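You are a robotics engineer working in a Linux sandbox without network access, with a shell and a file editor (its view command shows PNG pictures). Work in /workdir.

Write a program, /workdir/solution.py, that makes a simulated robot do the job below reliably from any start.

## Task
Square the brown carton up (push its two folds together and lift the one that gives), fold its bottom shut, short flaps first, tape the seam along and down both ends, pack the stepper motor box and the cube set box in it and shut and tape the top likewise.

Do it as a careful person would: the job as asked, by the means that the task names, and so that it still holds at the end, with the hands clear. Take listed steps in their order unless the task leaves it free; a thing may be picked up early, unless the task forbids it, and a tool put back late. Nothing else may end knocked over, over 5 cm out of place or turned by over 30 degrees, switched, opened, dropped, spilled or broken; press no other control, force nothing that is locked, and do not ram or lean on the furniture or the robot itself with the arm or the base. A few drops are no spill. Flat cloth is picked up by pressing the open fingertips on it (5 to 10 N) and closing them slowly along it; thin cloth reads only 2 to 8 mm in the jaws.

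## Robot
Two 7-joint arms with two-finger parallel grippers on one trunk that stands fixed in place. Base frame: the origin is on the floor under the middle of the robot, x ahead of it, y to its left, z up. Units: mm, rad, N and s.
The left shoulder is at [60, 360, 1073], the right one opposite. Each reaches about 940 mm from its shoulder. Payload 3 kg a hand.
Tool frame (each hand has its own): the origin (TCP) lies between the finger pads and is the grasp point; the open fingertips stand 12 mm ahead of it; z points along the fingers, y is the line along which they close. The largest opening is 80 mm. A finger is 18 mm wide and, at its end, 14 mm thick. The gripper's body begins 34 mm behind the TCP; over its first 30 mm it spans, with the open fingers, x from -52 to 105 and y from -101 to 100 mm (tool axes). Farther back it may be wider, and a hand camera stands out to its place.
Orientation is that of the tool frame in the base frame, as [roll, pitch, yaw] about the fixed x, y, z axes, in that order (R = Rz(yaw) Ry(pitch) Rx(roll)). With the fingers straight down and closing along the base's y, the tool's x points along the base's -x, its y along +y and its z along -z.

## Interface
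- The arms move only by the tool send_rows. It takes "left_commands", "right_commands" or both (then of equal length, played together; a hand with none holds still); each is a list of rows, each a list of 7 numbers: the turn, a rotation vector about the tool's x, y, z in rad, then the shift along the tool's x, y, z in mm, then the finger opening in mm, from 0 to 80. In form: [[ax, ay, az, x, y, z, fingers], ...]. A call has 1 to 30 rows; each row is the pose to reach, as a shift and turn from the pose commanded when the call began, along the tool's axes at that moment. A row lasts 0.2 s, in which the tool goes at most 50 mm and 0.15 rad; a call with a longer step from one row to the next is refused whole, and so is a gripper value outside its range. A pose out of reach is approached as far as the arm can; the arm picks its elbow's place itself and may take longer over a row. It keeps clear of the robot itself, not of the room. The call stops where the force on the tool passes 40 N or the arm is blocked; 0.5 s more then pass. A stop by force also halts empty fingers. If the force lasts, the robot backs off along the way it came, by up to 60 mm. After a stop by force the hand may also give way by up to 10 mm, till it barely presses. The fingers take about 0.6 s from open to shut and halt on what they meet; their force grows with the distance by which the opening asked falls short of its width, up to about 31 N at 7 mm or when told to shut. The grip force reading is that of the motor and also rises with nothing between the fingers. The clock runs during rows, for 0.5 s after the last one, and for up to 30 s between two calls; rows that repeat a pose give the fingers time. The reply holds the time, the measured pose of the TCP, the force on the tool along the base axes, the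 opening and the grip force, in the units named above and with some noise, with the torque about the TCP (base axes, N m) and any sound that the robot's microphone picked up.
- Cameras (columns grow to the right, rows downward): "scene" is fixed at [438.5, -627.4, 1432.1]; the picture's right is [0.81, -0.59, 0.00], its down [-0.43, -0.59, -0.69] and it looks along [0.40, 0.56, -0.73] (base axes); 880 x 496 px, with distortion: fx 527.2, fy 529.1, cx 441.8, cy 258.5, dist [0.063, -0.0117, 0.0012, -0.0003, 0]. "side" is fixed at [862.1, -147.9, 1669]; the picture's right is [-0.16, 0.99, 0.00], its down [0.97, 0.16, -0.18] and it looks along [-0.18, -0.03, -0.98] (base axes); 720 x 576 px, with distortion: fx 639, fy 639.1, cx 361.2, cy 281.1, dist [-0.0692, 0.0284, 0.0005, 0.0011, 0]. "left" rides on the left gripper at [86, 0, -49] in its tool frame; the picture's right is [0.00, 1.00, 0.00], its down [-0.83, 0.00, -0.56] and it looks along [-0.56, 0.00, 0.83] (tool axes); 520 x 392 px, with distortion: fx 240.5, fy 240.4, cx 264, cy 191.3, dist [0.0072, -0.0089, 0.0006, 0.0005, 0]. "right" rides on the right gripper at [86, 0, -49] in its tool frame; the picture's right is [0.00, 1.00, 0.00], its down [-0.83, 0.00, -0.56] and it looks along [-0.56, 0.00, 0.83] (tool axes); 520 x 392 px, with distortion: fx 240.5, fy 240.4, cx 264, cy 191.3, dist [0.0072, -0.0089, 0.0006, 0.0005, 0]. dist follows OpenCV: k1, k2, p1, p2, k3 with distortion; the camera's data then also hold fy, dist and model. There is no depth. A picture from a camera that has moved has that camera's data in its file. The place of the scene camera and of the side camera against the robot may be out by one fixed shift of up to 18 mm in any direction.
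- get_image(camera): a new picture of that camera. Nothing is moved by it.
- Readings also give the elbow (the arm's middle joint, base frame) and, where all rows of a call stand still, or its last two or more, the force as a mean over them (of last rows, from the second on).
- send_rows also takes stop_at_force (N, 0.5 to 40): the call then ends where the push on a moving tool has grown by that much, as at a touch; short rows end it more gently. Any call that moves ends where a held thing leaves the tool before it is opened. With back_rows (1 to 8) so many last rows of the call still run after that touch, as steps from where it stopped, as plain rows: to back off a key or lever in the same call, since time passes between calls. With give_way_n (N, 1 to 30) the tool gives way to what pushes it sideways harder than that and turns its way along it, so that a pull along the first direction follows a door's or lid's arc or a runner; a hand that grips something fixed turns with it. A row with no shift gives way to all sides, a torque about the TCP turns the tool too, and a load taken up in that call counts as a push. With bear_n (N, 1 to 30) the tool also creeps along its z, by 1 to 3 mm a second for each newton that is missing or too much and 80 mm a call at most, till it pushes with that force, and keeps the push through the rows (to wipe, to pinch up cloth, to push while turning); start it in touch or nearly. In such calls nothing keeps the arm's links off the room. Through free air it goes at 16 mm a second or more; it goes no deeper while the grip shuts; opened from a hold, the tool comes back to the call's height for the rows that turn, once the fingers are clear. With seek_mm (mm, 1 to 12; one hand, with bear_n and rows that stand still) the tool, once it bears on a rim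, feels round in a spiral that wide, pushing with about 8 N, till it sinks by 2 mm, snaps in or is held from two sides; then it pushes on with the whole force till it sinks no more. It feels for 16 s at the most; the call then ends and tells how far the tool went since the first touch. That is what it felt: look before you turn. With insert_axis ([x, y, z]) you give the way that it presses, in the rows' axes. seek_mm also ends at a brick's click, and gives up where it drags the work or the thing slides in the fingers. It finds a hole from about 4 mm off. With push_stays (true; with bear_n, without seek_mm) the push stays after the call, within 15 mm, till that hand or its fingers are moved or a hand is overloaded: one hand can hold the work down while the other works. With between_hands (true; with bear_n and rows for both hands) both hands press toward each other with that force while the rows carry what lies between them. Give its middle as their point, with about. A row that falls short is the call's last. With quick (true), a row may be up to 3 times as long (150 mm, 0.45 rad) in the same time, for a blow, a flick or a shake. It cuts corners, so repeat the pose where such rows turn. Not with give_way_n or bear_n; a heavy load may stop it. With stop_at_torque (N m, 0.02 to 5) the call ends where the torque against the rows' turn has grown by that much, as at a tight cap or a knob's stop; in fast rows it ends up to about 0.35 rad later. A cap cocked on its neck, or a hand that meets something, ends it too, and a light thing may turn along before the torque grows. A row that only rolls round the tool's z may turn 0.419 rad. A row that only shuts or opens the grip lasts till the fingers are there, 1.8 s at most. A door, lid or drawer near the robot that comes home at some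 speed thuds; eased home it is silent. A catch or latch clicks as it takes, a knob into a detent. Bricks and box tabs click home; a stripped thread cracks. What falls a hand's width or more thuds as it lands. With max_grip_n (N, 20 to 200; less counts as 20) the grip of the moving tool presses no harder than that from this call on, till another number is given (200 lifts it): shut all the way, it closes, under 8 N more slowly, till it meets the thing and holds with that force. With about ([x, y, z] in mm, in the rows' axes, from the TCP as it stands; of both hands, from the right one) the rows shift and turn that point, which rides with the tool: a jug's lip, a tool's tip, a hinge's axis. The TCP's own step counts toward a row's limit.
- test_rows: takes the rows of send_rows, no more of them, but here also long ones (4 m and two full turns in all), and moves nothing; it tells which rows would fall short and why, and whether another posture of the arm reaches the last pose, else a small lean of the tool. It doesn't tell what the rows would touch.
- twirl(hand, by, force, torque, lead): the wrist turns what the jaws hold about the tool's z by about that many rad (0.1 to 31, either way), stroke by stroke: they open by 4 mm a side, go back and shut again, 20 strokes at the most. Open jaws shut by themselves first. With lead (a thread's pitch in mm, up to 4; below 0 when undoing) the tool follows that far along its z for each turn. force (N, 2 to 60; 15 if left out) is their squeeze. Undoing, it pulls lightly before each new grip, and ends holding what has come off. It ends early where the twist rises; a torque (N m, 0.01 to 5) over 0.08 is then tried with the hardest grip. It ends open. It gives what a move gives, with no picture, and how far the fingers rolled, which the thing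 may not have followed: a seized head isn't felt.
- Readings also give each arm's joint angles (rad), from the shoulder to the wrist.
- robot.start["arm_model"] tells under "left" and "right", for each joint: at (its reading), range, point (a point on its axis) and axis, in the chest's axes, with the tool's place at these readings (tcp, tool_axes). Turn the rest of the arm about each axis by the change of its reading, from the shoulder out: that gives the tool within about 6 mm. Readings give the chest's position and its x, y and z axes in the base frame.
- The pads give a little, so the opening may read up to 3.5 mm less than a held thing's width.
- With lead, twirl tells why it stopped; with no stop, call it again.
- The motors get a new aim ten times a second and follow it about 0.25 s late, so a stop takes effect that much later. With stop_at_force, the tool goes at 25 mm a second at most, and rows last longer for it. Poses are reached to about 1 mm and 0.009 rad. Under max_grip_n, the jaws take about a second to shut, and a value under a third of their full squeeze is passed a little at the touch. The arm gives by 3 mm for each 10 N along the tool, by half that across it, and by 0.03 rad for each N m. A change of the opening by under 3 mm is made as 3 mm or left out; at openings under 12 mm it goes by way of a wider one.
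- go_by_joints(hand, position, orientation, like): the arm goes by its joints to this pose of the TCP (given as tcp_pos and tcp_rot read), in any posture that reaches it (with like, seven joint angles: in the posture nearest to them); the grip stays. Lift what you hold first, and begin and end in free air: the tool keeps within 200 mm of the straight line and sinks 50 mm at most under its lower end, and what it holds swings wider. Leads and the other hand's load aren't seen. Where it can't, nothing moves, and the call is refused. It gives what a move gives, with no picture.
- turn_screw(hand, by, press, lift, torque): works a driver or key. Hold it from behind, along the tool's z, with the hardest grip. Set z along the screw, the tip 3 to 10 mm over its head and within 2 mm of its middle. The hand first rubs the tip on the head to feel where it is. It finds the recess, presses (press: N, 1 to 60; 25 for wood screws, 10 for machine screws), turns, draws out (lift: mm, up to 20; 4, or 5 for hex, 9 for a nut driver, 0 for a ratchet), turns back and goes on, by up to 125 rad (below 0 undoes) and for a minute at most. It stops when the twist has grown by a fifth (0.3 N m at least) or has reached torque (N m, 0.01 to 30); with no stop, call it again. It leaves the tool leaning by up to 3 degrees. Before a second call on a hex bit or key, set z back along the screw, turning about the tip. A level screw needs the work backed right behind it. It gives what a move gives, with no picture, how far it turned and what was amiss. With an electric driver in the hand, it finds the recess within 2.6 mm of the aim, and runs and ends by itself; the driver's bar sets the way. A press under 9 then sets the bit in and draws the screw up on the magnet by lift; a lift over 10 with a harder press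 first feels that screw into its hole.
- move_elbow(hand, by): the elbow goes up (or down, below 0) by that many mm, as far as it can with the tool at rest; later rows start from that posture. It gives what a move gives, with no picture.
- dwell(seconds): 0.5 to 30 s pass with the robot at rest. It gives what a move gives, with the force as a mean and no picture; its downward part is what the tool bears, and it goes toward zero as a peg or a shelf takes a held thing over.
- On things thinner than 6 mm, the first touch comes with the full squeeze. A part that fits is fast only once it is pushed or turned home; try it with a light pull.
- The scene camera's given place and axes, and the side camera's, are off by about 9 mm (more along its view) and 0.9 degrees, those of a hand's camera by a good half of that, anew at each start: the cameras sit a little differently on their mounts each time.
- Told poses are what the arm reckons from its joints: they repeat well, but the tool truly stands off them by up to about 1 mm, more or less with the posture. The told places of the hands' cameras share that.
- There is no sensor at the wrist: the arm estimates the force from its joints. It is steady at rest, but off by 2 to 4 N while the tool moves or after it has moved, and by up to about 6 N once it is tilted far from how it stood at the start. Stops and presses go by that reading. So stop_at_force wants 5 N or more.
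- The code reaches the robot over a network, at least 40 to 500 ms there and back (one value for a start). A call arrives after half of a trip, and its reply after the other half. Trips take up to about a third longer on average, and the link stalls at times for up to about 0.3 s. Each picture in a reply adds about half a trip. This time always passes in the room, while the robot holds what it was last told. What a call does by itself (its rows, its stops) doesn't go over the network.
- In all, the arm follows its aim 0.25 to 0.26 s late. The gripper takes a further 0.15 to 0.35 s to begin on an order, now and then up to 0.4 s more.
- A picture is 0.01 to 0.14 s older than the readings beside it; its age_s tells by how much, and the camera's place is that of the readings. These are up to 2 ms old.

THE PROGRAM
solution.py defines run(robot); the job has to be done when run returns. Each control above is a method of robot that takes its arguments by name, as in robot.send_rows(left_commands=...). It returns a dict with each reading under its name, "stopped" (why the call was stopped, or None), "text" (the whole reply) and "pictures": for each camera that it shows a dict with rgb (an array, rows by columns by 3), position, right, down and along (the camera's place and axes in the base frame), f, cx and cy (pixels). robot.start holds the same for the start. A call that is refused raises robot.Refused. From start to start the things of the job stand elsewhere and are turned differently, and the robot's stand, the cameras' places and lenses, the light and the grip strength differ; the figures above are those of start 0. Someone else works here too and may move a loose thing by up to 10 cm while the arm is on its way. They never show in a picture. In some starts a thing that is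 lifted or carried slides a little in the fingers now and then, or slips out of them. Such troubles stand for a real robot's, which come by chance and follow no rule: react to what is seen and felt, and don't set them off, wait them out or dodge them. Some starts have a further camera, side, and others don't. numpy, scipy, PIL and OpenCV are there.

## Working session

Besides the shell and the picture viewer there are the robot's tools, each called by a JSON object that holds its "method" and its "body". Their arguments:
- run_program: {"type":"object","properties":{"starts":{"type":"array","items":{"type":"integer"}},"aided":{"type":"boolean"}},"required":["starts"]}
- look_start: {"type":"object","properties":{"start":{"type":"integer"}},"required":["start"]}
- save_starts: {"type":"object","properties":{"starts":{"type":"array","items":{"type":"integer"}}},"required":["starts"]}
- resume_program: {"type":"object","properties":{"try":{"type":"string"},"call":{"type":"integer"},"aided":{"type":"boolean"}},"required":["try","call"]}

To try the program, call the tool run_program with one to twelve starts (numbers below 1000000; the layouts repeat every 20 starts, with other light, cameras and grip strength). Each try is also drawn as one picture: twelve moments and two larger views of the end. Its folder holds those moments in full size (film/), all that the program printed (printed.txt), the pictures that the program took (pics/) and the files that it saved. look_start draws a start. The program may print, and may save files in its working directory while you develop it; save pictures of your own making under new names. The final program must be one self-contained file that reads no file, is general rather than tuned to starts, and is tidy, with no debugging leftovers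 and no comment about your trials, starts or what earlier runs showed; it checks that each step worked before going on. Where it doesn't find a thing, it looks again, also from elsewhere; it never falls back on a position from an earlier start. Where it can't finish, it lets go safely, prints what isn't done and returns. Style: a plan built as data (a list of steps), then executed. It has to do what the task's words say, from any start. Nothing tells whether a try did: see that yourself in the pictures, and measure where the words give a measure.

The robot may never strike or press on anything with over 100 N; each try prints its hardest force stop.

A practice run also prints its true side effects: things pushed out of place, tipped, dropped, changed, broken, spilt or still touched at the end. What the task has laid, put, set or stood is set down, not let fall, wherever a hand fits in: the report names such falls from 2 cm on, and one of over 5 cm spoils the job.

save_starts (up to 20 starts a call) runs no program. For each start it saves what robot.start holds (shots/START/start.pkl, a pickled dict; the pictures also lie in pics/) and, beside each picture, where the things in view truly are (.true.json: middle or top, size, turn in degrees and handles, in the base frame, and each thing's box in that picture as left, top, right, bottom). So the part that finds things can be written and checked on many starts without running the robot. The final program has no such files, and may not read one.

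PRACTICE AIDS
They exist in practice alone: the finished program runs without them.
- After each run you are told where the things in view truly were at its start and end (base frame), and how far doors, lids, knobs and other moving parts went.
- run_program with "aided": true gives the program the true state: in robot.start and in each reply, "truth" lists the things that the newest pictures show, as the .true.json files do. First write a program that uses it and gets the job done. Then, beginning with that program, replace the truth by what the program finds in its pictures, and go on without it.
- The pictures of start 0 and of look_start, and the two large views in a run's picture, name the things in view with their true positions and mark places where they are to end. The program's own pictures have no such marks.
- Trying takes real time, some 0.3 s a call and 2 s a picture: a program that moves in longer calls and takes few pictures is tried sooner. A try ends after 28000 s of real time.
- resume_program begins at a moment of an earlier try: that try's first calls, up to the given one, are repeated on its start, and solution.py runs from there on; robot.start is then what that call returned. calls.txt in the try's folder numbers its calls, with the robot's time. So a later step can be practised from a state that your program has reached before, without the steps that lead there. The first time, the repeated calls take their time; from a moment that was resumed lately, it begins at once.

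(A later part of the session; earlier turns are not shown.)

```bash
cd /workdir && cat fin/d_arms.py fin/e_job.py
```

```text
# ---------------------------------------------------------------- moving

HANDS = ('left', 'right')
SIDE = {'left': 1, 'right': -1}
SHOULDER = {hand: np.array([60.0, 360.0 * SIDE[hand], 1073.0]) for hand in HANDS}
WRIST_MIDDLE = {'left': -65, 'right': 40}       # the middle of the yaws that each wrist can take
DOWN = leaning(-X)
REST = {hand: pose([500, 360 * SIDE[hand], 1080], DOWN) for hand in HANDS}
EASY_JOINTS = [0.0, -0.3, 0.0, 2.4, 0.0, 1.1, 0.0]


def coordinates(hand, T):
    """A pose as position, tilt from straight down and yaw; a line in these never overwinds the wrist."""
    axis = np.cross(-Z, T[:3, 2])
    tilt = axis * np.arctan2(np.linalg.norm(axis), -T[2, 2]) / (np.linalg.norm(axis) + 1e-9)
    yaw = yaw_of(Rotation.from_rotvec(-tilt).apply(-T[:3, 0]))
    return np.r_[T[:3, 3], np.degrees(tilt), WRIST_MIDDLE[hand] + wrap(yaw - WRIST_MIDDLE[hand])]


def line(hand, start, end, count):
    """So many poses from just after start to end."""
    return [pose(c[:3], Rotation.from_rotvec(np.radians(c[3:6])).as_matrix() @ turn(Z, c[6]) @ DOWN)
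            for c in np.linspace(coordinates(hand, start), coordinates(hand, end), count + 1)[1:]]


def within_arm(hand, T):
    """A first, rough test of reach."""
    return np.linalg.norm(T[:3, 3] - 210 * T[:3, 2] - SHOULDER[hand]) < 790


class Arms:
    """Both arms. A way is a pose or a list of poses; the hands pass those of their ways together."""

    def __init__(self, robot):
        self.robot, self.reply, self.sounds = robot, robot.start, []
        self.aim = {hand: self.at(hand) for hand in HANDS}
        self.grip = {hand: min(max(self.opening(hand), 0), 80) for hand in HANDS}

    def at(self, hand):
        return pose(self.reply[hand + '_tcp_pos'],
                    Rotation.from_euler('xyz', self.reply[hand + '_tcp_rot']).as_matrix())

    def force(self, hand):
        return np.array(self.reply[hand + '_contact_force'])

    def opening(self, hand):
        return self.reply[hand + '_opening']

    def paths(self, ways, step, spin):
        """The ways cut into steps of at most so many mm and degrees."""
        ways = {hand: way if isinstance(way, list) else [way] for hand, way in ways.items()}
        paths = {hand: [self.aim[hand]] for hand in ways}
        for k in range(max(map(len, ways.values()))):
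            legs = {hand: (paths[hand][-1], way[min(k, len(way) - 1)]) for hand, way in ways.items()}
            spans = [coordinates(hand, end) - coordinates(hand, start) for hand, (start, end) in legs.items()]
            count = max(max(np.linalg.norm(d[:3]) / step, (np.linalg.norm(d[3:6]) + abs(d[6])) / spin) for d in spans)
            for hand, leg in legs.items():
                paths[hand] += line(hand, *leg, int(np.ceil(count - 1e-3)))
        return {hand: path[1:] for hand, path in paths.items()}

    def commands(self, paths):
        rows = {}
        for hand, path in paths.items():
            steps = [np.linalg.inv(self.aim[hand]) @ T for T in path]
            rows[hand + '_commands'] = [np.r_[Rotation.from_matrix(T[:3, :3]).as_rotvec(), T[:3, 3],
                                              self.grip[hand]].tolist() for T in steps]
        return rows

    def reaches(self, **ways):
        paths = {hand: path or [self.aim[hand]] for hand, path in self.paths(ways, 250, 45).items()}
        try:
            return self.robot.test_rows(**self.commands(paths))['text'].startswith('every row is in reach')
        except self.robot.Refused:
            return False

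    def move(self, step=40, spin=8, settle=0, grips=None, touch=None, **ways):
        """Follow the ways. With touch (N), stop at such a push and tell whether there was one."""
        self.grip.update(grips or {})
        paths = self.paths(ways, step, spin)
        for hand, path in paths.items():
            path += (path or [self.aim[hand]])[-1:] * settle
        for first in range(0, max(map(len, paths.values())), 30):
            part = {hand: path[first:first + 30] for hand, path in paths.items()}
            self.hear(self.robot.send_rows(**self.commands(part), **({'stop_at_force': touch} if touch else {})))
            stopped = self.reply['stopped'] or ('out of reach' in self.reply['text'] and 'a pose is out of reach')
            if stopped:
                self.aim.update({hand: self.at(hand) for hand in paths})
                if touch and 'as was asked' in stopped:
                    return True
                raise Trouble(stopped.split(';')[0])
            self.aim.update({hand: path[-1] for hand, path in part.items()})
        return False

    def hear(self, reply):
        self.reply = reply
        self.sounds += [word for text in reply['text'].split('\n') if text.startswith('heard')
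                        for word in text.replace(',', ' ').split()[1:]]

    def jaws(self, **grips):
        self.move(settle=5, grips=grips, **{hand: self.aim[hand] for hand in grips})

    def wait(self, seconds):
        self.hear(self.robot.dwell(seconds=seconds))

    def ease(self, hand):
        """Take an easy posture at the present pose, which also makes the aim exact again."""
        T = self.aim[hand]
        try:
            self.hear(self.robot.go_by_joints(
                hand=hand, position=T[:3, 3].tolist(), like=EASY_JOINTS,
                orientation=Rotation.from_matrix(T[:3, :3]).as_euler('xyz').tolist()))
        except self.robot.Refused:
            return
        if self.reply['stopped']:
            self.aim[hand] = self.at(hand)


# ---------------------------------------------------------------- the job's state, and looking for things

WIDE_LOOKS = [{'left': looking([470, 230, 1190], [740, 130, 740]), 'right': looking([470, -330, 1190], [740, -400, 740])},
              {'left': looking([600, 330, 1230], [700, -50, 740]), 'right': looking([600, -330, 1230], [720, -120, 740])},
              {'left': looking([560, 150, 1230], [720, 300, 740]), 'right': looking([560, -450, 1230], [780, -600, 740])}]
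ROUND_LOOKS = [((145, 55, 420), (-135, 55, 420)), ((125, 70, 400), (-115, 38, 400)), ((120, 55, 280), (-85, 52, 340)),
               ((85, 52, 340), (-110, 74, 400)), ((105, 38, 400), (-125, 56, 280))]
CLOSE_LOOKS = [(0, 58, 300), (0, 48, 380), (-40, 55, 360), (40, 55, 360)]
CARTON_LOOKS = [((130, 50, 340), (-60, 50, 340)), ((110, 50, 400), (-100, 50, 400)), ((150, 55, 420), (-140, 55, 420))]


class Job:
    """The robot, and what is known of the bench and the things on it."""

    def __init__(self, robot):
        self.arms = Arms(robot)
        self.cameras = {hand: Camera() for hand in HANDS}
        self.bench, self.near_edge, self.left_end = 750.0, None, None
        self.carton, self.gun, self.boxes = None, None, {}
        self.views = []

    def station(self):
        """(x, y, yaw) at which both hands can work on the standing carton."""
        return max(685, self.near_edge + 90), -70, -14

    def on_bench(self, x, y):
        return (np.abs(x - self.near_edge - 270) < 280) & (np.abs(self.left_end - 440 - y) < 450)

    def headroom(self):
        return max(self.bench + 110, highest(self.carton.parts()) + 20 if self.carton else 0)

    def high(self, T, hang=0):
        """This pose, raised till the hand, and what hangs that far under it, clears everything."""
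        low = min(lowest(placed(T, hand_shape(80))), T[2, 3] - hang)
        return moved(T, Z * max(self.headroom() - low, 0))

    def over(self, hand, goal, hang=0):
        """A way straight up, over everything and straight down."""
        start = self.arms.aim[hand]
        return [self.high(T, hang) for T in [start] + line(hand, start, goal, 4)] + [goal]

    def reaches(self, **goals):
        return self.arms.reaches(**{hand: self.over(hand, goal) for hand, goal in goals.items()})

    def travel(self, grips=None, **goals):
        self.arms.move(**{hand: self.high(self.arms.aim[hand]) for hand in goals})
        self.arms.move(grips=grips, settle=1, **{hand: self.over(hand, goal) for hand, goal in goals.items()})

    def rest(self, *hands):
        self.travel(grips=dict.fromkeys(hands, 80), **{hand: REST[hand] for hand in hands})

    def view(self, hand):
        picture = self.arms.robot.get_image(camera=hand)['pictures'][hand]
        return View(picture, self.cameras[hand], self.arms.at(hand), self.arms.opening(hand))

    def look(self, poses):
        """Pictures from these poses, or from one of them where the arms can't take both."""
        for hands in dict.fromkeys([tuple(poses), *zip(poses)]):
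            goals = {hand: poses[hand] if hand in hands else REST[hand] for hand in HANDS}
            if self.reaches(**goals):
                self.travel(grips=dict.fromkeys(hands, 80), **goals)
                self.views = [self.view(hand) for hand in hands]
                return self.views
        return []

    def seek(self, name, find, looks):
        """Look from one place after another till the thing is found."""
        for poses in looks + WIDE_LOOKS:
            views = self.look(poses)
            found = find(views) if views else None
            if found is not None:
                return found
        raise Trouble(f'the {name} is not to be seen')

    def close_looks(self, hand, target):
        azimuth = yaw_of(SHOULDER[hand] - target)
        poses = [orbit(target, azimuth + off, *rest) for off, *rest in CLOSE_LOOKS]
        return [{hand: T} for T in poses if within_arm(hand, T)]

    def see_carton(self, **expected):
        """Measure the carton, which is expected to have changed so."""
        old = self.carton = replace(self.carton, **expected)
        target = np.array([old.x, old.y, (self.bench + highest(old.parts())) / 2])
        looks = [{hand: orbit(target, *angles) for hand, angles in zip(HANDS, pair)} for pair in CARTON_LOOKS]
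        self.carton = self.seek('carton', lambda views: find_carton(views, old), looks)
        return self.carton

    def see_box(self, name):
        old = self.boxes[name]
        looks = self.close_looks('left' if old.y > -30 else 'right', np.array([old.x, old.y, self.bench + 20]))
        self.boxes[name] = self.seek(name, lambda views: find_box(name, views, self.bench, self.on_bench), looks)
        return self.boxes[name]

    def see_gun(self):
        looks = self.close_looks('right', carry(self.gun, [-40, 0, 0]))
        self.gun = self.seek('tape gun', lambda views: find_gun(views, self.bench), looks)
        return self.gun


def survey(job):
    """Find the flat carton, set the cameras right on it, then find the bench's edges and the other things."""
    wide = []

    def flat_carton(views):
        wide.extend(views)
        for camera in job.cameras.values():
            camera.bench_tint = bench_tint([v for v in wide if v.camera is camera] or wide, job.bench)
        return find_flat_carton(wide, job.bench)

    rough = job.seek('flat carton', flat_carton, [])
    views = list(wide)
    middle = np.array([rough.x, rough.y, job.bench])
    left_middle = np.array([690, max(rough.y, -60), job.bench])
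    for left, right in ROUND_LOOKS:
        views += job.look({'left': looking(carry(orbit(left_middle, *left), CAMERA_PLACE), (left_middle + middle) / 2),
                           'right': orbit(np.minimum(middle, [730, np.inf, np.inf]), *right)})
    job.carton = calibrate(list(job.cameras.values()), views, rough)
    if job.carton is None:
        raise Trouble('the pictures of the flat carton do not agree')
    job.bench = job.carton.bench
    job.near_edge, job.left_end = bench_edges(views, job.bench)
    for name in BOX_SIZE:
        job.boxes[name] = find_box(name, views, job.bench, job.on_bench) or job.seek(
            name, lambda more: find_box(name, more, job.bench, job.on_bench), [])
    job.gun = find_gun(views, job.bench)
    if job.gun is None:
        job.gun = job.seek('tape gun', lambda more: find_gun(more, job.bench), [])
```

```bash
cd /workdir && cat fin/f_boxes.py fin/g_carton.py
```

```text
# ---------------------------------------------------------------- the two boxes

def obstacles(job, name):
    """The bench, the things on it but this box, and all that may stand at its back."""
    back = max(job.near_edge + 310, job.boxes[name].x + 65)
    others = [box for other, box in job.boxes.items() if other != name]
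    return ([block((job.near_edge, 1400), (-900, 900), (0, job.bench)), block((back, 1400), (-900, 180), (0, 1300))]
            + job.carton.parts() + placed(job.gun, GUN_BODY) + [part for box in others for part in box.parts()])


def free(job, name, grip, box):
    """Whether the open hand at this grip, and the box at this place, keep clear of everything."""
    around = obstacles(job, name)
    return (clearance(placed(grip, hand_shape(80)), around + box.parts()) > 4
            and clearance(box.parts(), around[1:]) > 0)


def shifting_grips(box):
    """Grips in the box's frame, upright ones first; the leaning ones reach farther."""
    for lean, quarter in itertools.product((0, 20, -30, -45, -55), range(4)):
        side, (along, across) = heading(90 * quarter), box.size[:2][::-1 if quarter % 2 else 1]
        if across < 72:
            place = side * np.clip(lean / 30, -1, 1) * (along / 2 - 16) + Z * max(box.size[2] - 14, 21)
            yield pose(place, leaning(side, lean))


def come_to_box(job, hand, name, hover, opening):
    """Go over the box and see that it is still there."""
    box = job.boxes[name]
    job.travel(grips={hand: 80}, **{hand: hover})
    seen, worth = refit_box(name, box, [job.view(hand)])
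    if worth < 0.55 or flat_distance((seen.x, seen.y), (box.x, box.y)) > 12 or abs(seen.yaw - box.yaw) > 10:
        raise Trouble(f'the {name} is not where it was')
    job.boxes[name], job.arms.grip[hand] = seen, opening
    return seen


def take_box(job, hand, name, grip):
    """Take the box by a grip that is given in its frame."""
    arms, box = job.arms, job.boxes[name]
    seen = come_to_box(job, hand, name, moved(box.frame() @ grip, 70 * Z), 80)
    arms.move(**{hand: moved(seen.frame() @ grip, 55 * Z)})
    if arms.move(step=5, touch=12, **{hand: seen.frame() @ grip}):
        raise Trouble(f'the fingers met something over the {name}')
    arms.jaws(**{hand: 0})
    if abs(arms.opening(hand) + 1 - np.abs(grip[:3, 1]) @ box.size) > 6:
        raise Trouble(f'the grip on the {name} is bad')


def carry_box(job, hand, name, way, **how):
    """Move the held box; if it is lost, note where to look for it."""
    width = job.arms.opening(hand)
    try:
        job.arms.move(settle=1, **how, **{hand: way})
        if job.arms.opening(hand) < width - 8:
            raise Trouble(f'the {name} has left the fingers')
    finally:
        x, y, _ = job.arms.at(hand)[:3, 3]
        job.boxes[name] = replace(job.boxes[name], x=x, y=y)


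def stowed(job, name):
    box = job.boxes[name]
    return (job.left_end - 75 < box.y < job.left_end - 25 and box.x < 815 and abs(wrap(box.yaw, 180)) < 20)


def places_for(job, hand, name):
    """Where to put a box: along the bench's left end or, failing that, nearer to the left hand."""
    box = job.boxes[name]
    xs = sorted(np.linspace(job.near_edge + 55, 795, 5), key=lambda x: -abs(x - (job.near_edge + 850) / 2))
    ends = [replace(box, x=x, y=job.left_end - 48, yaw=yaw) for x in xs for yaw in (0, 180)] * (hand == 'left')
    now = flat_distance((box.x, box.y), SHOULDER['left'])
    between = [replace(box, x=x, y=y) for y in range(200, -41, -40) for x in xs
               if flat_distance((x, y), SHOULDER['left']) < min(now - 40, 750)]
    return [place for place in ends + between
            if all(flat_distance((place.x, place.y), (other.x, other.y)) > 115
                   for key, other in job.boxes.items() if key != name)]


def shift_box(job, name):
    """Move the box to or toward its waiting place, if a hand can; tell whether one could."""
    box, arms = job.boxes[name], job.arms
    job.rest(*HANDS)
    for hand, grip in itertools.product(HANDS, shifting_grips(box)):
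        start = box.frame() @ grip
        way = job.over(hand, moved(start, 70 * Z)) + [start]
        if not (within_arm(hand, start) and free(job, name, start, box) and arms.reaches(**{hand: way})):
            continue
        for place in places_for(job, hand, name):
            end = place.frame() @ grip
            if not (within_arm(hand, end) and free(job, name, end, place)):
                continue
            path, around = line(hand, start, end, 10), obstacles(job, name)[2:]
            load = hand_shape(80) + placed(np.linalg.inv(start), box.parts())
            lift = next((rise for rise in (20, 45, 70, 100) if all(
                clearance(placed(moved(T, rise * Z), load), around) > 8 for T in path)), job.headroom() - job.bench)
            across = [moved(start, lift * Z), moved(end, lift * Z), moved(end, 8 * Z)]
            if arms.reaches(**{hand: way + across + [end]}):
                take_box(job, hand, name, grip)
                carry_box(job, hand, name, [moved(arms.aim[hand], lift * Z)] + across[1:], step=25)
                carry_box(job, hand, name, moved(end, Z), step=4)
                arms.jaws(**{hand: 80})
                job.boxes[name] = place
                job.see_box(name)
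                return True
    return False


def draw_box_nearer(job, name):
    """Press on a box that no grip reaches and slide it toward the left hand; tell whether a hand could."""
    box, arms = job.boxes[name], job.arms
    top = carry(box.frame(), Z * box.size[2])
    for hand, lean, off in itertools.product(HANDS, (35, 45, -35, -50), (-25, 0, -60, 25)):
        side = np.sign(lean) * heading(yaw_of(SHOULDER[hand] - top))
        start = fingertip(top, leaning(side, lean), np.sign(lean))
        pull = 100 * heading(yaw_of(SHOULDER['left'] - top) + off)
        places = [replace(box, x=box.x + share * pull[0], y=box.y + share * pull[1]) for share in (0, 0.5, 1)]
        way = [moved(start, -11 * Z), moved(start, pull - 11 * Z)]
        if (all(free(job, name, moved(start, 6 * Z + share * pull), place) for share, place in zip((0, 0.5, 1), places))
                and within_arm(hand, start) and arms.reaches(**{hand: job.over(hand, start) + way})):
            come_to_box(job, hand, name, moved(start, 50 * Z), 10)
            arms.move(step=6, settle=2, **{hand: way[0]})
            arms.move(step=10, settle=2, **{hand: way[1]})
            job.boxes[name] = places[-1]
            job.see_box(name)
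            return True
    return False


def stow_boxes(job):
    """Set both boxes down along the bench's left end, where they are out of the way."""
    for name in job.boxes:
        job.see_box(name)
    for _ in range(6):
        astray = sorted((name for name in job.boxes if not stowed(job, name)), key=lambda name: -job.boxes[name].y)
        if not astray:
            return
        if not any(move(job, name) for move in (shift_box, draw_box_nearer) for name in astray):
            raise Trouble('no hand can take the ' + ' or the '.join(astray))
    raise Trouble('the boxes are still in the way')


def box_inside(job, name):
    """The box on the carton's floor, seen from above, or None."""
    carton = job.carton
    s, c = sin_cos(carton.yaw)

    def within(x, y):
        x, y = x - carton.x, y - carton.y
        return (np.abs(c * x + s * y) < LENGTH / 2) & (np.abs(c * y - s * x) < WIDTH / 2)

    views = job.look({'left': orbit(carry(carton.mouth(), -60 * Z), carton.yaw + 40, 83, 280)})
    return find_box(name, views, job.bench + 8, within) if views else None


def pack(job, name, end):
    """Lower the box into this end (1 far, -1 near) of the carton, with the camera toward the other.

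    The hand's body comes to rest on the long flaps, so a low box is held by one end and goes in aslant."""
    arms = job.arms
    if box_inside(job, name):
        return
    for _ in range(3):
        box = job.see_box(name)
        job.rest(*HANDS)
        offset, lean = (5, 0) if box.size[2] > 45 else (box.size[0] / 2 - 14, 18)
        grips = [fingertip(side * offset + Z * (box.size[2] - 12.5), leaning(side, lean)) for side in (X, -X)]
        grips = [grip for grip in grips if free(job, name, box.frame() @ grip, box) and job.reaches(left=box.frame() @ grip)]
        if grips or not shift_box(job, name):
            break
    if not grips:
        raise Trouble(f'the left hand cannot take the {name}')
    mouth = job.carton.mouth()
    inside = mouth @ pose([end * (43 - offset), 0, 0], leaning(-end * X))
    take_box(job, 'left', name, max(grips, key=lambda grip: (box.frame() @ grip)[:3, 0] @ inside[:3, 0]))
    carry_box(job, 'left', name, job.over('left', moved(inside, 20 * Z), hang=box.size[2] + 15), step=30)
    carry_box(job, 'left', name, moved(inside, -44 * Z), step=6)
    arms.jaws(left=min(arms.opening('left') + 20, 80))
    arms.move(left=moved(inside, 30 * Z), step=15)
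    packed = box_inside(job, name)
    if not packed:
        raise Trouble(f'the {name} is not seen in the carton')
    job.boxes[name] = packed


# ---------------------------------------------------------------- squaring, standing and turning the carton

# Each stage of squaring: the rise of the lower wall and of the short wall beside it, the squeeze
# (mm a hand), the lean of the left and of the right hand, and the lift off the bench.
OPENING = [(0, 0, 14, 0, 0, 0), (4, 0, 14, 0, 0, 0), (10, 0, 10, 0, 0, 0), (18, 0, 5, 0, 0, 0)]
BENDING = [(18, 12, 3, 0, 0, 2), (20, 25, 2, 5, 0, 2), (24, 36, 1, 10, 0, 3), (28, 47, 0, 15, 0, 3),
           (32, 58, 0, 20, 0, 3), (35, 70, 0, 25, 5, 3), (38, 82, 0, 30, 8, 3), (40, 93, 0, 36, 10, 3)]
EASING = [(38, 82, 0, 30, 8, 3), (33, 67, 0, 28, 5, 1), (20, 70, 0, 26, 5, 0), (8, 76, 0, 24, 5, 0),
          (0, 78, 0, 22, 5, 0)]


def slide_flat_carton(job):
    """Press on the flat carton and slide it to where it lies across, with a fold before each hand."""
    arms = job.arms
    goal = np.array([max(job.near_edge + 110, 712), min(job.left_end - 210, 90) - 170])
    for _ in range(4):
        carton = job.see_carton()
        spin = wrap(-90 - carton.yaw)
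        if flat_distance((carton.x, carton.y), goal) < 12 and abs(spin) < 4:
            return
        pivot = (job.near_edge + 100, goal[1]) if abs(spin) > 40 else goal
        places = [((carton.x, carton.y), -spin / 2), (pivot, -spin / 2), (pivot, spin / 2), (goal, spin / 2)]
        way = [fingertip([*place, job.bench + 3], leaning(heading(yaw + 200))) for place, yaw in places]
        job.travel(left=REST['left'], right=moved(way[0], 35 * Z), grips={'right': 80})
        unloaded = arms.force('right')[2]
        arms.move(right=way[0], step=5, settle=2)
        if arms.force('right')[2] - unloaded < 6:
            raise Trouble('the fingers do not bear on the carton')
        arms.move(right=way, step=12, spin=4, settle=2)
        job.carton = replace(carton, x=goal[0], y=goal[1], yaw=-90)
    raise Trouble('the carton does not slide into place')


def feel_bench(job, hand, T):
    """How much higher than reckoned this hand meets the bench with its fingertips at T."""
    job.arms.move(**{hand: moved(T, 6 * Z)}, step=15, settle=2)
    job.arms.move(**{hand: moved(T, -6 * Z)}, step=2, settle=3)
    met = job.arms.at(hand)[2, 3] - T[2, 3]
    job.arms.move(**{hand: moved(T, (met + 3) * Z)}, step=6)
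    if abs(met) > 4.5:
        raise Trouble(f'the {hand} hand does not meet the bench beside the carton')
    return met


def square(job):
    """Push the folds together, lift the one that gives, and bend the walls well past square so that they stay."""
    arms, carton = job.arms, job.carton
    way = heading(carton.yaw)
    corner = np.array([carton.x, carton.y, job.bench]) + way * (LENGTH / 2 - WIDTH / 2 * sin_cos(carton.wall)[1])
    level = dict.fromkeys(HANDS, 0.0)

    def poses(low_rise, high_rise, squeeze, left_lean, right_lean, lift):
        low = corner - LENGTH * (way * sin_cos(low_rise)[1] - Z * sin_cos(low_rise)[0])
        high = corner + WIDTH * (way * sin_cos(high_rise)[1] + Z * sin_cos(high_rise)[0])
        push, heel = squeeze * unit(high - low), 18 * sin_cos(left_lean)[0] * (low_rise < 3)
        return {'left': fingertip(low + push + Z * (lift + heel + level['left']), leaning(-way, left_lean), -1),
                'right': fingertip(high - push + Z * (lift + level['right']), leaning(way, right_lean), -1)}

    def follow(stages, step):
        arms.move(step=step, settle=2, **{hand: [poses(*stage)[hand] for stage in stages] for hand in HANDS})

    flat = carton.wall < 15
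    start = poses(0, 0 if flat else carton.wall, -14, 0, 0, 0 if flat else -4)
    start['left'] = poses(0, 0, -14, 0, 0, 0)['left']
    job.travel(grips=dict.fromkeys(HANDS, 50), **{hand: moved(T, 40 * Z) for hand, T in start.items()})
    for hand in HANDS if flat else ['left']:
        level[hand] = feel_bench(job, hand, start[hand]) + 0.7
    arms.move(step=6, settle=2, **{hand: moved(T, level[hand] * Z) for hand, T in start.items()})
    if flat:
        follow(OPENING[:2], 3)
        follow(OPENING[2:], 4)
    else:
        follow([(0, carton.wall, 3, 0, 0, 0)], 3)
    follow([stage for stage in BENDING if stage[0] + stage[1] > carton.wall + 10], 8)
    arms.wait(20)
    follow(EASING, 8)
    arms.move(left=moved(arms.aim['left'], 3 * Z - 20 * way), right=moved(arms.aim['right'], 45 * way), step=20)
    x, y, _ = corner - way * (LENGTH / 2 - WIDTH / 2 * sin_cos(77)[1])
    if job.see_carton(x=x, y=y, wall=77).wall < 65:
        raise Trouble('the carton has not stayed square')


def stand(job):
    """Take the lying carton by its upper bottom flap and stand it on its top flaps."""
    arms, lying = job.arms, job.carton
    x, y, yaw = job.station()
    s, c = sin_cos(lying.wall)

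    def grip(bend):
        """The hand comes aslant, so it bends the flap outward; in the air most of that springs back."""
        crease = pose([WIDTH / 2 * c, WIDTH / 2 * s + BOARD / 2, LONG_HINGE], turn(X, -bend))
        return crease @ pose(Z * (FLAP - 18), facing(-Z, X))

    start, end = lying.frame() @ grip(24), replace(lying, x=x + 9, y=y - 17, yaw=yaw + 180, roll=0).frame() @ grip(8)
    job.travel(left=REST['left'], right=start @ pose(-50 * Z), grips={'right': 80})
    if arms.move(right=start, step=5, touch=10):
        raise Trouble('the fingers met the carton on the way to its flap')
    arms.jaws(right=0)
    if not 0.8 < arms.opening('right') < 8:
        raise Trouble('the fingers have missed the flap')
    load = placed(np.linalg.inv(grip(8)), lying.shape())
    way = [moved(T, Z * (job.bench + 18 - lowest(placed(T, load)))) for T in [start] + line('right', start, end, 8)]
    arms.move(right=way, step=30)
    arms.move(right=moved(end, 3 * Z), step=6, settle=2)
    arms.jaws(right=40)
    job.see_carton(x=x, y=y, yaw=yaw, roll=0, wall=86)


def roll_carton(job, goal, hold, rolls):
    """Clamp the carton by its long walls, at hold in its frame, and set it down as goal is.

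    Rolls are the turns of the hands about the line between them at the start."""
    arms, carton = job.arms, job.carton
    shape, pitch = carton.shape(), goal.pitch - carton.pitch
    start, end = carry(carton.frame(), hold), carry(goal.frame(), hold)

    def clamp(hand, share, gap, lift=0):
        between = replace(carton, yaw=carton.yaw + share * (goal.yaw - carton.yaw), pitch=carton.pitch + share * pitch)
        across, middle = between.axes()[:, 1], start + share * (end - start)
        middle[2] = job.bench + lift - lowest([(part - hold) @ between.axes().T for part in shape])
        rotation = turn(across, rolls[hand] + share * pitch) @ leaning(SIDE[hand] * across, 50)
        return fingertip(middle + SIDE[hand] * (WIDTH / 2 + BOARD + gap) * across, rotation, -1)

    def follow(stages, **how):
        arms.move(**how, **{hand: [clamp(hand, *stage) for stage in stages] for hand in HANDS})

    job.travel(grips=dict.fromkeys(HANDS, 28), **{hand: clamp(hand, 0, 60, 10) for hand in HANDS})
    follow([(0, 12)], step=20, settle=2)
    unloaded = arms.force('left') - arms.force('right')
    follow([(0, -6)], step=4, settle=3)
    if (arms.force('left') - arms.force('right') - unloaded) @ carton.axes()[:, 1] < 10:
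        raise Trouble('the hands do not clamp the carton')
    follow([(0, -6, 12)], step=4)
    follow([(share, -6, 12) for share in np.linspace(0, 1, 10)], step=15, spin=5, settle=2)
    follow([(1, -6)], step=3, settle=2)
    follow([(1, 5)], step=3)
    follow([(1, 50)])
    job.carton = replace(goal, pitch=goal.pitch % 360)
    job.see_carton()


def centre_carton(job):
    """Bring the standing carton back to the station if it has strayed."""
    x, y, yaw = job.station()
    if flat_distance((job.carton.x, job.carton.y), (x, y)) > 16 or abs(job.carton.yaw - yaw) > 5:
        roll_carton(job, replace(job.carton, x=x, y=y, yaw=yaw), np.zeros(3), {'left': -10, 'right': 5})


def turn_over(job):
    """Roll the carton onto its end, then onto its taped bottom."""
    x, y, yaw = job.station()
    if job.carton.other_flaps == 0:
        job.carton = replace(job.carton, flaps=(0, 0, 0, 0), other_flaps=90, wall=90, pitch=180)
    if job.carton.pitch == 180:
        roll_carton(job, replace(job.carton, x=x + 10, y=-45, yaw=-4, pitch=270), -2.4 * Z, {'left': -55, 'right': -35})
    roll_carton(job, replace(job.carton, x=x, y=y, yaw=yaw, pitch=360), 22.6 * Z, {'left': -60, 'right': -52})
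```

```bash
cd /workdir && cat fin/h_flaps.py fin/i_tape.py fin/j_plan.py; cat b.py dev/wrap.py dev/ed.py dev/off.py
```

```text
# ---------------------------------------------------------------- the flaps, in the frame of the carton's mouth
# The left hand works on the +y and -x flaps, the right hand on the -y and +x ones.

CREASE = WIDTH / 2 + BOARD / 2


def trace(job, place, points, hands=HANDS, **how):
    """Move the hands through the poses place(hand, *point)."""
    mouth = job.carton.mouth()
    job.arms.move(settle=2, **how, **{hand: [mouth @ place(hand, *point) for point in points] for hand in hands})


def come_over(job, place, point, grip, hands=HANDS, rise=45):
    mouth = job.carton.mouth()
    job.travel(grips=dict.fromkeys(hands, grip), **{hand: moved(mouth @ place(hand, *point), rise * Z) for hand in hands})


def inside_long_flap(hand, angle):
    """The fingertips on the inner face of a long flap that stands at this angle."""
    out, (s, c) = SIDE[hand] * Y, sin_cos(angle)
    point = out * CREASE - SIDE[hand] * 10 * X + 55 * (Z * c - out * s) - BOARD / 2 * (out * c + Z * s)
    return fingertip(point, leaning(out, 8), 1)


def outside_long_flap(hand, angle):
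    """The fingers against the edge of a spread long flap, or on the outer face of one that is up."""
    out, (s, c) = SIDE[hand] * Y, sin_cos(angle)
    lean = np.interp(angle, (-40, -15, 20, 90), (0, 15, 15, 28))
    if angle < -15:
        under = np.interp(angle, (-50, -15), (11, 18))
        point = out * (CREASE + BOARD / 2 - FLAP * s - under * np.tan(np.radians(lean))) + Z * (FLAP * c - under)
    else:
        point = out * CREASE + np.interp(angle, (-15, 95), (52, 38)) * (Z * c - out * s) + BOARD / 2 * (out * c + Z * s)
    return fingertip(point, leaning(out, lean), -1)


def outside_short_flap(hand, angle, radius):
    """The shut fingertips on a short flap, so far from its crease; the leans keep the hands apart and in reach."""
    out, (s, c) = -SIDE[hand] * X, sin_cos(angle)
    lean = np.interp(angle, (0, 45, 135, 150, 168), (20, 28, 28, 20, 20) if hand == 'left' else (-7, 2, 2, -2, -7))
    point = (out * (LENGTH + BOARD) / 2 + Z * (SHORT_HINGE - LONG_HINGE)
             + radius * (Z * c - out * s) + BOARD / 2 * (out * c + Z * s))
    return fingertip(point, leaning(out, lean), np.clip((angle + lean - 90) / 15, -1, 1))


def on_short_flaps(hand, height):
    """A finger on each short flap, at their side, so that the other long flap can come down."""
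    return fingertip([0, SIDE[hand] * 52, height], leaning(SIDE[hand] * Y))


def spread_long_flaps(job):
    """Bend the long flaps outward, which makes room for the hands."""
    centre_carton(job)
    entry = max(*job.carton.flaps[::2], 0) + 6
    come_over(job, inside_long_flap, [entry], 50)
    trace(job, inside_long_flap, [[angle] for angle in (entry, -20, -45, -72, -30, -10)], step=10)
    flaps = job.carton.flaps
    if max(job.see_carton(flaps=(-35, flaps[1], -35, flaps[3])).flaps[::2]) > -20:
        raise Trouble('the long flaps have not stayed spread')


def fold_short_flaps(job, deep):
    """Fold the short flaps in. In the empty carton they go deep, so that they spring back no more than flat."""
    inward = [(-10, 48), (20, 45), (45, 38), (62, 33), (75, 30), (90, 27), (108, 22 if deep else 26)]
    come_over(job, outside_short_flap, inward[0], 0)
    trace(job, outside_short_flap, inward + [(135, 30)] * deep, step=6)
    if deep:
        trace(job, outside_short_flap, [(150, 31), (168, 32)], step=3)
    job.arms.wait(25 if deep else 10)
    trace(job, outside_short_flap, [(130, 28), (90, 28)] if deep else [(80, 28), (50, 34)], step=15)
    flaps, rest = job.carton.flaps, 95 if deep else 58
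    if min(job.see_carton(wall=90, flaps=(flaps[0], rest, flaps[2], rest)).flaps[1::2]) < 45:
        raise Trouble('the short flaps have not stayed folded')


def press_long_flaps(job, hands):
    start = min(job.carton.flaps[::2]) - 18
    angles = [start] + [angle for angle in (-50, -40, -32, -25, -15, 0, 20, 40, 60, 80, 95) if angle > start]
    come_over(job, outside_long_flap, [start], 50, hands)
    trace(job, outside_long_flap, [[angle] for angle in angles], hands, step=6)


def fold_long_flaps(job, pin):
    """Fold the long flaps over the short ones; with pin, the left hand holds those down for the first."""
    if pin:
        job.rest('right')
        come_over(job, on_short_flaps, [45], 80, ['left'])
        trace(job, on_short_flaps, [[45], [-32]], ['left'], step=6)
        press_long_flaps(job, ['right'])
        trace(job, on_short_flaps, [[0], [70]], ['left'], step=12)
    press_long_flaps(job, ['left'] if pin else HANDS)
    job.arms.wait(15)
    trace(job, outside_long_flap, [[80], [60], [40], [20]], step=12)
    if min(job.see_carton(flaps=(48, 90, 48, 90)).flaps[::2]) < 36:
        raise Trouble('the long flaps have not stayed folded')


# ---------------------------------------------------------------- taping, in the frame of the carton's mouth
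# The roller runs up the far end, toward the robot along the seam and down the near end.

GUN_GRIP = pose([-46, -17, 0], leaning(-X, 10))     # in the gun's frame
ROLLER_RADIUS = 12.0
END = LENGTH / 2 + BOARD + ROLLER_RADIUS            # x of the roller against the far end
TOP = BOARD / 2 + ROLLER_RADIUS                     # its z on the shut flaps
TAIL = 50                                           # how far the tape goes down each end


def roller_at(x, z, lean, y=0):
    """The tool pose that has the roller here, with the handle leant toward the robot from upright."""
    s, c = sin_cos(lean)
    rotation = facing(-Y, X * s - Z * c)
    return pose([x, y, z] - rotation @ ROLLER, rotation) @ GUN_GRIP


def on_seam(x, z, y=0):
    """The left fingers on both long flaps."""
    return fingertip([x, y, z], leaning(-X, 25), 1)


def beside_seam(x, z, y=58):
    """The left fingers on the carton's left edge, clear of the gun."""
    return fingertip([x, y, z], leaning(Y, 40), 1)


def gun_ways(job):
    """From the gun's place to beside the carton, drawn back first from what stands behind it."""
    grip, mouth = job.gun @ GUN_GRIP, job.carton.mouth()
    back = pose([650, min(grip[1, 3], job.carton.y - 370), job.bench + 260], grip[:3, :3])
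    return [moved(grip, 15 * Z), moved(grip, 90 * Z), back, mouth @ roller_at(60, 70, 0, -200)]


def take_gun(job):
    arms = job.arms
    for _ in range(4):
        job.travel(right=moved(job.gun @ GUN_GRIP, 110 * Z), grips={'right': 60})
        old, seen = job.gun, find_gun([job.view('right')], job.bench)
        job.gun = job.see_gun() if seen is None else seen
        if seen is not None and np.abs(carry(seen, ROLLER) - carry(old, ROLLER)).max() < 12:
            break
    else:
        raise Trouble('the tape gun is not to be pinned down')
    grip = job.gun @ GUN_GRIP
    arms.move(right=moved(grip, 45 * Z))
    if arms.move(right=grip, step=5, touch=12):
        raise Trouble('the fingers met something over the tape gun')
    arms.jaws(right=0)
    if not 18 < arms.opening('right') < 24:
        raise Trouble("the grip on the gun's handle is bad")
    find_held_gun(job.view('right'), GUN_GRIP)


def put_gun_back(job):
    arms = job.arms
    arms.move(right=gun_ways(job)[::-1], step=30)
    arms.move(right=moved(job.gun @ GUN_GRIP, 0.5 * Z), step=3, settle=3)
    arms.jaws(right=60)
    arms.move(right=moved(job.gun @ GUN_GRIP, 110 * Z))


def run_tape(job):
    """Lay one strip. The arm gives a little, so how far the roller stays behind its aim tells the push."""
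    arms, mouth = job.arms, job.carton.mouth()
    to_roller = np.linalg.inv(GUN_GRIP) @ pose(ROLLER)
    aims = [np.array([END + 20, 30, 0])]

    def roll(*points, step=4, spin=4):
        """Take the roller through these (x, z, lean); returns the x and z that it has reached."""
        first = len(aims)
        for point in points:
            aims.extend(np.linspace(aims[-1], point, 2 + int(abs(point[2] - aims[-1][2]) / 6))[1:])
        arms.move(right=[mouth @ roller_at(*aim) for aim in aims[first:]], step=step, spin=spin, settle=2)
        return carry(np.linalg.inv(mouth), (arms.at('right') @ to_roller)[:3, 3])[::2]

    def meet(expected, way):
        """The aim (x, z) at which the roller, going this way, just touches the carton."""
        expected, way = np.array(expected), np.array([*way, 0])
        free = expected - 8 * way
        sag = roll(free, step=10) - free[:2]
        for depth in range(-1, 16, 4):
            aim = expected + depth * way
            lag = (aim[:2] + sag - roll(aim)) @ way[:2]
            if lag > 1.5:
                return (aim - lag * way)[:2]
        raise Trouble('the roller does not meet the carton')

    arms.move(right=mouth @ roller_at(*aims[0]), step=30, settle=2)
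    find_held_gun(job.view('right'), GUN_GRIP)
    roll((END + 20, -TAIL - 2, 0), step=20)
    far = meet((END, -TAIL - 2, 0), (-1, 0))[0] - 7.5
    roll((far, -TAIL - 2, 0), (far, 4, 0), *[(far - inward, z, 0) for inward, z in ((1, 8), (2, 11), (4, 13), (7, 14.5))])
    top = meet((END - 20, TOP, 5), (0, -1))[1] - 4.0
    roll((END - 20, top, 5), (END - 15, top, 5), (60, top, 10), (10, top, 10), step=5)
    arms.move(left=[mouth @ on_seam(-75, 8), mouth @ on_seam(-85, 40, 10)], step=10)
    arms.move(left=[mouth @ beside_seam(*p) for p in ((-60, 60, 100), (0, 30, 70), (0, 8))], step=25, grips={'left': 80})
    arms.move(left=mouth @ beside_seam(0, -8), step=3, settle=2)
    roll((-100, top, 10), (-104, top, 10), (-END - 8, TOP + 4, 10), step=5)
    roll((-END - 12, TOP, 88), step=20, spin=6)
    near = meet((-END, -6, 88), (1, 0))[0] + 4.0
    roll((near, -6, 88), (near, -TAIL, 88))
    arms.sounds.clear()
    for lean in (55, 35, 25):
        roll((near - 2, -TAIL, lean), step=12)
        if 'snap' in arms.sounds:
            break
    roll((-END - 35, -TAIL, lean), step=10)
    find_held_gun(job.view('right'), GUN_GRIP)
    arms.move(left=mouth @ beside_seam(0, 110, 200), step=30,
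              right=[mouth @ roller_at(-END - 35, 40, 25), mouth @ roller_at(-60, 70, 10, -200)])


def tape(job):
    """Hold the long flaps shut, tape the seam and both ends, put the gun back and look at the tape."""
    arms = job.arms
    centre_carton(job)
    mouth = job.carton.mouth()
    job.travel(left=mouth @ on_seam(-75, 75), right=REST['right'], grips={'left': 46})
    arms.move(left=mouth @ on_seam(-75, 10), step=8)
    arms.move(left=mouth @ on_seam(-75, -3), step=4, settle=2)
    take_gun(job)
    arms.move(right=gun_ways(job), step=30)
    run_tape(job)
    cut = 'snap' in arms.sounds
    put_gun_back(job)
    carton = job.see_carton(flaps=(90, 90, 90, 90))
    if not cut or min(carton.flaps) < 80 or min(tape_shown(carton, job.views)) < 0.8:
        raise Trouble('the tape does not cover the seam and both ends')


# ---------------------------------------------------------------- the plan

@dataclass(frozen=True)
class Step:
    name: str
    act: callable
    args: tuple = ()
    tries: int = 3


PLAN = [
    Step('find the things', survey),
    Step('move the boxes out of the way', stow_boxes, tries=6),
    Step('slide the flat carton into reach', slide_flat_carton),
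    Step('square the carton', square),
    Step('stand it bottom up', stand),
    Step('spread the long bottom flaps', spread_long_flaps),
    Step('fold the short bottom flaps', fold_short_flaps, (True,)),
    Step('fold the long bottom flaps', fold_long_flaps, (False,)),
    Step('tape the bottom', tape),
    Step('turn the carton over', turn_over),
    Step('spread the long top flaps', spread_long_flaps),
    Step('pack the stepper motor box', pack, (STEPPER, -1), tries=6),
    Step('pack the cube set box', pack, (CUBE, 1), tries=6),
    Step('fold the short top flaps', fold_short_flaps, (False,)),
    Step('fold the long top flaps', fold_long_flaps, (True,)),
    Step('tape the top', tape),
]


def withdraw(job):
    """Let go and take both hands up and away: together, or one by one if they are in each other's way."""
    arms = job.arms
    for hands in (HANDS, ['right'], ['left'], ['right']):
        try:
            arms.jaws(**{hand: min(arms.opening(hand) + 20, 80) for hand in hands})
            job.rest(*hands)
        except Trouble as trouble:
            print(f'Withdrawing: {trouble}.')
        if all(np.allclose(arms.aim[hand], REST[hand]) for hand in HANDS):
            for hand in HANDS:
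                arms.ease(hand)
            return


def carry_out(job, step):
    """Do a step, again if it goes wrong; tell whether it is done."""
    for _ in range(step.tries):
        try:
            step.act(job, *step.args)
            return True
        except Trouble as trouble:
            print(f'{step.name}: {trouble}.')
            withdraw(job)
    return False


def run(robot):
    job = Job(robot)
    for index, step in enumerate(PLAN):
        if not carry_out(job, step):
            print('Not done: ' + '; '.join(left.name for left in PLAN[index:]) + '.')
            return
    job.rest(*HANDS)
    print('The carton is packed, shut and taped.')
"""build solution.py: b.py final | b.py [last=N] [resume=runs/X:step] [extra=file]"""
import sys,glob,json
o=dict(a.split('=') for a in sys.argv[1:] if '=' in a)
s=''.join(open(f).read() for f in sorted(glob.glob('/workdir/fin/*.py')))
if 'final' not in sys.argv:
    R=None
    if 'resume' in o:
        d,k=o['resume'].split(':'); R=[x for x in json.load(open(d+'/log.json'))['states'] if x['step']==int(k)][0]; print('resume at call',R['n'])
    if 'extra' in o: s+='\n'+open(o['extra']).read()
    s+=f"\nRESUME = {R!r}\nLAST = {o.get('last',99)}\n"+open('/workdir/dev/wrap.py').read()
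open(o.get('out','/workdir/solution.py'),'w').write(s)


# ================= development wrapper (not part of the final program)
import json as _json, traceback as _tb, dataclasses as _dc, sys as _sys, time as _time
_L = []; _S = {}; _G = globals()
def _f(v, d=1): return np.array2string(np.round(np.asarray(v, float), d), separator=',', max_line_width=999, suppress_small=True).replace(' ', '').replace('.,', ',').replace('.]', ']')
def LOG(*a): _L.append(f"#{_S.get('n', 0)} " + ' '.join(str(x) for x in a))
def _true(truth):
    t = {x['name']: x for x in truth}; out = []
    c, b = t.get('brown carton'), t.get('brown carton back wall')
    if c and b: out.append(f"C{_f((np.array(c['centre']) + b['centre']) / 2)} y{c['yaw']} t{c['tilt']} w{180 - b['now']:.0f}")
    elif c: out.append(f"Cfront{_f(c['centre'])} y{c['yaw']} t{c['tilt']}")
    for end in ('bottom', 'top'):
        a = [t.get(f'brown carton {s} {end} flap', {}).get('now') for s in ('back', 'left', 'front', 'right')]
        if any(x and abs(x) > 2 for x in a): out.append(end[0] + '(' + ','.join('-' if x is None else '%.0f' % x for x in a) + ')')
    for n, k in ((STEPPER, 'S'), (CUBE, 'Q'), ('red tape gun', 'G')):
        if n in t: out.append(f"{k}{_f(t[n]['centre'])} y{t[n]['yaw']}" + (f" t{t[n]['tilt']}" if t[n]['tilt'] else ''))
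    return ' '.join(out)
class _Robot:
    def __init__(s, r): s.r = r; s.start = r.start; s.Refused = r.Refused; s.truth = {}; s.pics = []
    def __getattr__(s, name):
        def call(**kw):
            try: rep = getattr(s.r, name)(**kw)
            except s.r.Refused as e: _S['n'] += 1; LOG('REFUSED', name, str(e)[:200]); raise
            _S['n'] += 1; job = _S.get('job'); who = ' '.join(f.f_code.co_name for f in _frames() if f.f_code.co_name not in _SKIP)[:40]
            if name == 'get_image':
                s.truth = {t['name']: t for t in rep.get('truth') or []}
                LOG('pic', kw['camera'], who, _true(rep.get('truth') or [])); s.pics.append((_S['n'], kw['camera'], job.arms.opening(kw['camera']), rep.get('truth')))
            elif name == 'test_rows':
                if not rep['text'].startswith('every'): LOG('test', who, rep['text'][:130].replace('\n', '|'))
            else:
                hs = [h for h in HANDS if h + '_commands' in kw or name != 'send_rows' or np.linalg.norm(rep[h + '_contact_force']) > 7]; txt = []
                for h in hs:
                    p = np.array(rep[h + '_tcp_pos']); aim = job.arms.aim[h]
                    aim = carry(aim, kw[h + '_commands'][-1][3:6]) if h + '_commands' in kw else aim[:3, 3]
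                    txt.append(f"{h[0]}{_f(p, 0)} e{_f(p - aim)} F{_f(rep[h + '_contact_force'], 0)} o{rep[h + '_opening']}" + (f" T{_f(rep[h + '_wrist_torque'], 2)}" if np.linalg.norm(rep[h + '_wrist_torque']) > .25 else ''))
                extra = [l[:150] for l in rep['text'].split('\n') if l.startswith('heard') or 'out of reach' in l]
                LOG(f"{rep['time']:.0f}s", name[:4] if name != 'send_rows' else '', who, *txt, *extra, 'STOP ' + rep['stopped'][:110] if rep['stopped'] else ''); _S['t'] = rep['time']
            return rep
        return call
_SKIP = {'call', 'move', 'hear', 'carry_out', 'run', '_run', 'act', 'view', '<listcomp>', '<genexpr>', 'seek', 'reaches', 'wrapped', '<module>', '<lambda>', 'follow'}
def _frames():
    f = _sys._getframe(1)
    while f and f.f_globals is _G: yield f; f = f.f_back
def _show(v):
    if isinstance(v, Carton): return f"C{_f([v.x, v.y])} y{v.yaw:.1f} w{v.wall:.1f} f{_f(v.flaps, 0)} r{v.roll} p{v.pitch} b{v.bench:.1f}"
    if isinstance(v, Box): return f"B{_f([v.x, v.y])} y{v.yaw:.1f} {v.size}"
    if isinstance(v, np.ndarray) and v.shape == (4, 4): return f"T{_f(v[:3, 3])} y{yaw_of(v[:, 0]):.1f} z{np.degrees(np.arcsin(v[2, 0])):.1f}"
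    if isinstance(v, (tuple, list)): return '(' + ' '.join(_show(x) for x in v) + ')'
    return f'{v:.2f}' if isinstance(v, float) else str(v)
def _watch(name):
    fn = _G[name]
    def wrapped(*a, **k):
        t = _time.process_time(); r = fn(*a, **k)
        if name != 'refit_box' or len(a) < 4:
            LOG('=', name, _show(r), f'{_time.process_time() - t:.1f}s')
            if name == 'find_carton': _S['finds'].append((_S['n'], len(a[0]), _dc.astuple(a[1])))
        return r
    _G[name] = wrapped
for _n in ('find_flat_carton', 'calibrate', 'find_carton', 'find_box', 'refit_box', 'find_gun', 'tape_shown', 'bench_edges', 'feel_bench', 'find_held_gun'):
    if _n in _G: _watch(_n)
def _pack(v):
    if isinstance(v, (Carton, Box)): return {'_': type(v).__name__, 'v': [_pack(getattr(v, f.name)) for f in _dc.fields(v)]}
    if isinstance(v, Camera): return {'_': 'Camera', 'v': _pack(vars(v))}
    if isinstance(v, np.ndarray): return {'_': 'array', 'v': v.tolist()}
    if isinstance(v, dict): return {k: _pack(x) for k, x in v.items()}
    if isinstance(v, (tuple, list)): return {'_': type(v).__name__, 'v': [_pack(x) for x in v]}
    return v.item() if isinstance(v, np.generic) else v
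def _unpack(v):
    if not isinstance(v, dict): return v
    k = v.get('_')
    if k is None: return {a: _unpack(x) for a, x in v.items()}
    if k == 'array': return np.array(v['v'])
    if k == 'Camera': c = Camera(); vars(c).update(_unpack(v['v'])); return c
    x = [_unpack(y) for y in v['v']]
    return tuple(x) if k == 'tuple' else x if k == 'list' else _G[k](*x)
_run0, _carry_out, _Job = run, carry_out, Job
def print(*a):
    LOG('PRINT', *a); _sys.stdout.write(f"#{_S['n']} " + ' '.join(map(str, a))[:170] + '\n')
def Job(robot):
    job = _S['job'] = _Job(robot)
    if RESUME:
        st = _unpack(RESUME['state']); job.arms.aim, job.arms.grip = st.pop('aim'), st.pop('grip'); vars(job).update(st)
    return job
def carry_out(job, step):
    i = [s.name for s in PLAN].index(step.name)
    if RESUME and i < RESUME['step'] and not _S.get('begun'): return True
    _S['begun'] = True
    if i > LAST: raise SystemExit
    LOG('STEP', i, step.name)
    _S['states'].append({'step': i, 'n': _S['n'], 'state': _pack({**{k: v for k, v in vars(job).items() if k not in ('arms', 'views', 'held_view')}, 'aim': job.arms.aim, 'grip': job.arms.grip})})
    return _carry_out(job, step)
def run(robot):
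    _S.update(n=RESUME['n'] if RESUME else 0, states=[], finds=[]); r = _Robot(robot)
    try: _run0(r)
    except SystemExit: pass
    except Exception: LOG(_tb.format_exc()); _sys.stdout.write(_tb.format_exc()[-700:])
    finally:
        open('log.txt', 'w').write('\n'.join(_L) + '\n')
        _json.dump({'states': _S['states'], 'pics': r.pics, 'finds': _S['finds']}, open('log.json', 'w'), default=float)
def sub(f,a,b,n=1):
    f='/workdir/fin/'+f+'.py' if '/' not in f else f
    s=open(f).read(); assert a in s,(f,a); assert n==0 or s.count(a)==1,('many',f,a); open(f,'w').write(s.replace(a,b))
def fun(f,name,new):
    """replace a top-level function/class or a method by new text"""
    import re
    f='/workdir/fin/'+f+'.py'; s=open(f).read(); m=re.search(r'^( *)(def|class) '+name+r'\b',s,re.M); assert m,(f,name)
    ind=len(m.group(1)); e=re.compile(r'\n+(?= {0,%d}\S)'%ind).search(s,s.index('\n',m.start()))
    end=e.start() if e else len(s.rstrip('\n'))
    open(f,'w').write(s[:m.start()]+new.strip('\n')+s[end:])
"""offline helpers on the final program's parts"""
import json,glob,pickle,time,sys
from PIL import Image
for f in sorted(glob.glob('/workdir/fin/[abc]_*.py')): exec(open(f).read())
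np.set_printoptions(precision=2,suppress=True,linewidth=170)
def loadp(path):
    p=json.load(open(path.replace('.png','.json'))); p['rgb']=np.array(Image.open(path).convert('RGB')); return p
def toolof(p):
    R=np.column_stack([p['right'],p['down'],p['along']])@CAMERA_AXES.T; return pose(np.array(p['position'])-R@CAMERA_PLACE,R)
def mkview(path,cams,opening=80):
    p=loadp(path); v=View(p,cams['left' if 'left' in path else 'right'],toolof(p),opening); v.rgb=cv2.undistort(p['rgb'],v.lens,np.array(p['dist'])); v.name=path; return v
def draw(v,parts,col=(255,0,255),sc=2,img=None):
    im=cv2.resize(v.rgb,None,fx=sc,fy=sc,interpolation=cv2.INTER_CUBIC) if img is None else img
    for part in parts:
        c=np.clip(v.project(part),-3000,3000); cv2.polylines(im,[cv2.convexHull(np.round(((c+.5)*sc-.5)*8).astype(np.int32))],True,col,1,cv2.LINE_AA,3)
    return im
def grid(name,ims,cols):
    h=max(i.shape[0] for i in ims); w=max(i.shape[1] for i in ims); W=np.zeros((h*-(-len(ims)//cols),w*cols,3),np.uint8)
    for k,i in enumerate(ims):
        if i.ndim==2: i=np.dstack([np.clip(i*255,0,255).astype(np.uint8)]*3)
        W[k//cols*h:k//cols*h+i.shape[0],k%cols*w:k%cols*w+i.shape[1]]=i
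    Image.fromarray(W).save(name)
def unpack(v):
    if not isinstance(v,dict): return v
    k=v.get('_')
    if k is None: return {a:unpack(x) for a,x in v.items()}
    if k=='array': return np.array(v['v'])
    if k=='Camera': c=Camera(); vars(c).update(unpack(v['v'])); return c
    x=[unpack(y) for y in v['v']]
    return tuple(x) if k=='tuple' else x if k=='list' else globals()[k](*x)
class Run:
    def __init__(s,d):
        s.d=d=d if '/' in d else '/workdir/runs/'+d; s.log=json.load(open(d+'/log.json'))
        s.states={x['step']:unpack(x['state']) for x in s.log['states']}; s.cams=s.states[max(s.states)]['cameras']
        fs=[f for f in sorted(glob.glob(d+'/pics/*.png'),key=lambda f:int(f.split('/')[-1].split('_')[0]))]
        fs=fs[-len(s.log['pics']):]; s.pics={p[0]:(f,p[2],p[3]) for f,p in zip(fs,s.log['pics'])}
        assert all(p[1] in f for f,p in zip(fs,s.log['pics']))
    def view(s,n): return mkview(s.pics[n][0],s.cams,s.pics[n][1])
```

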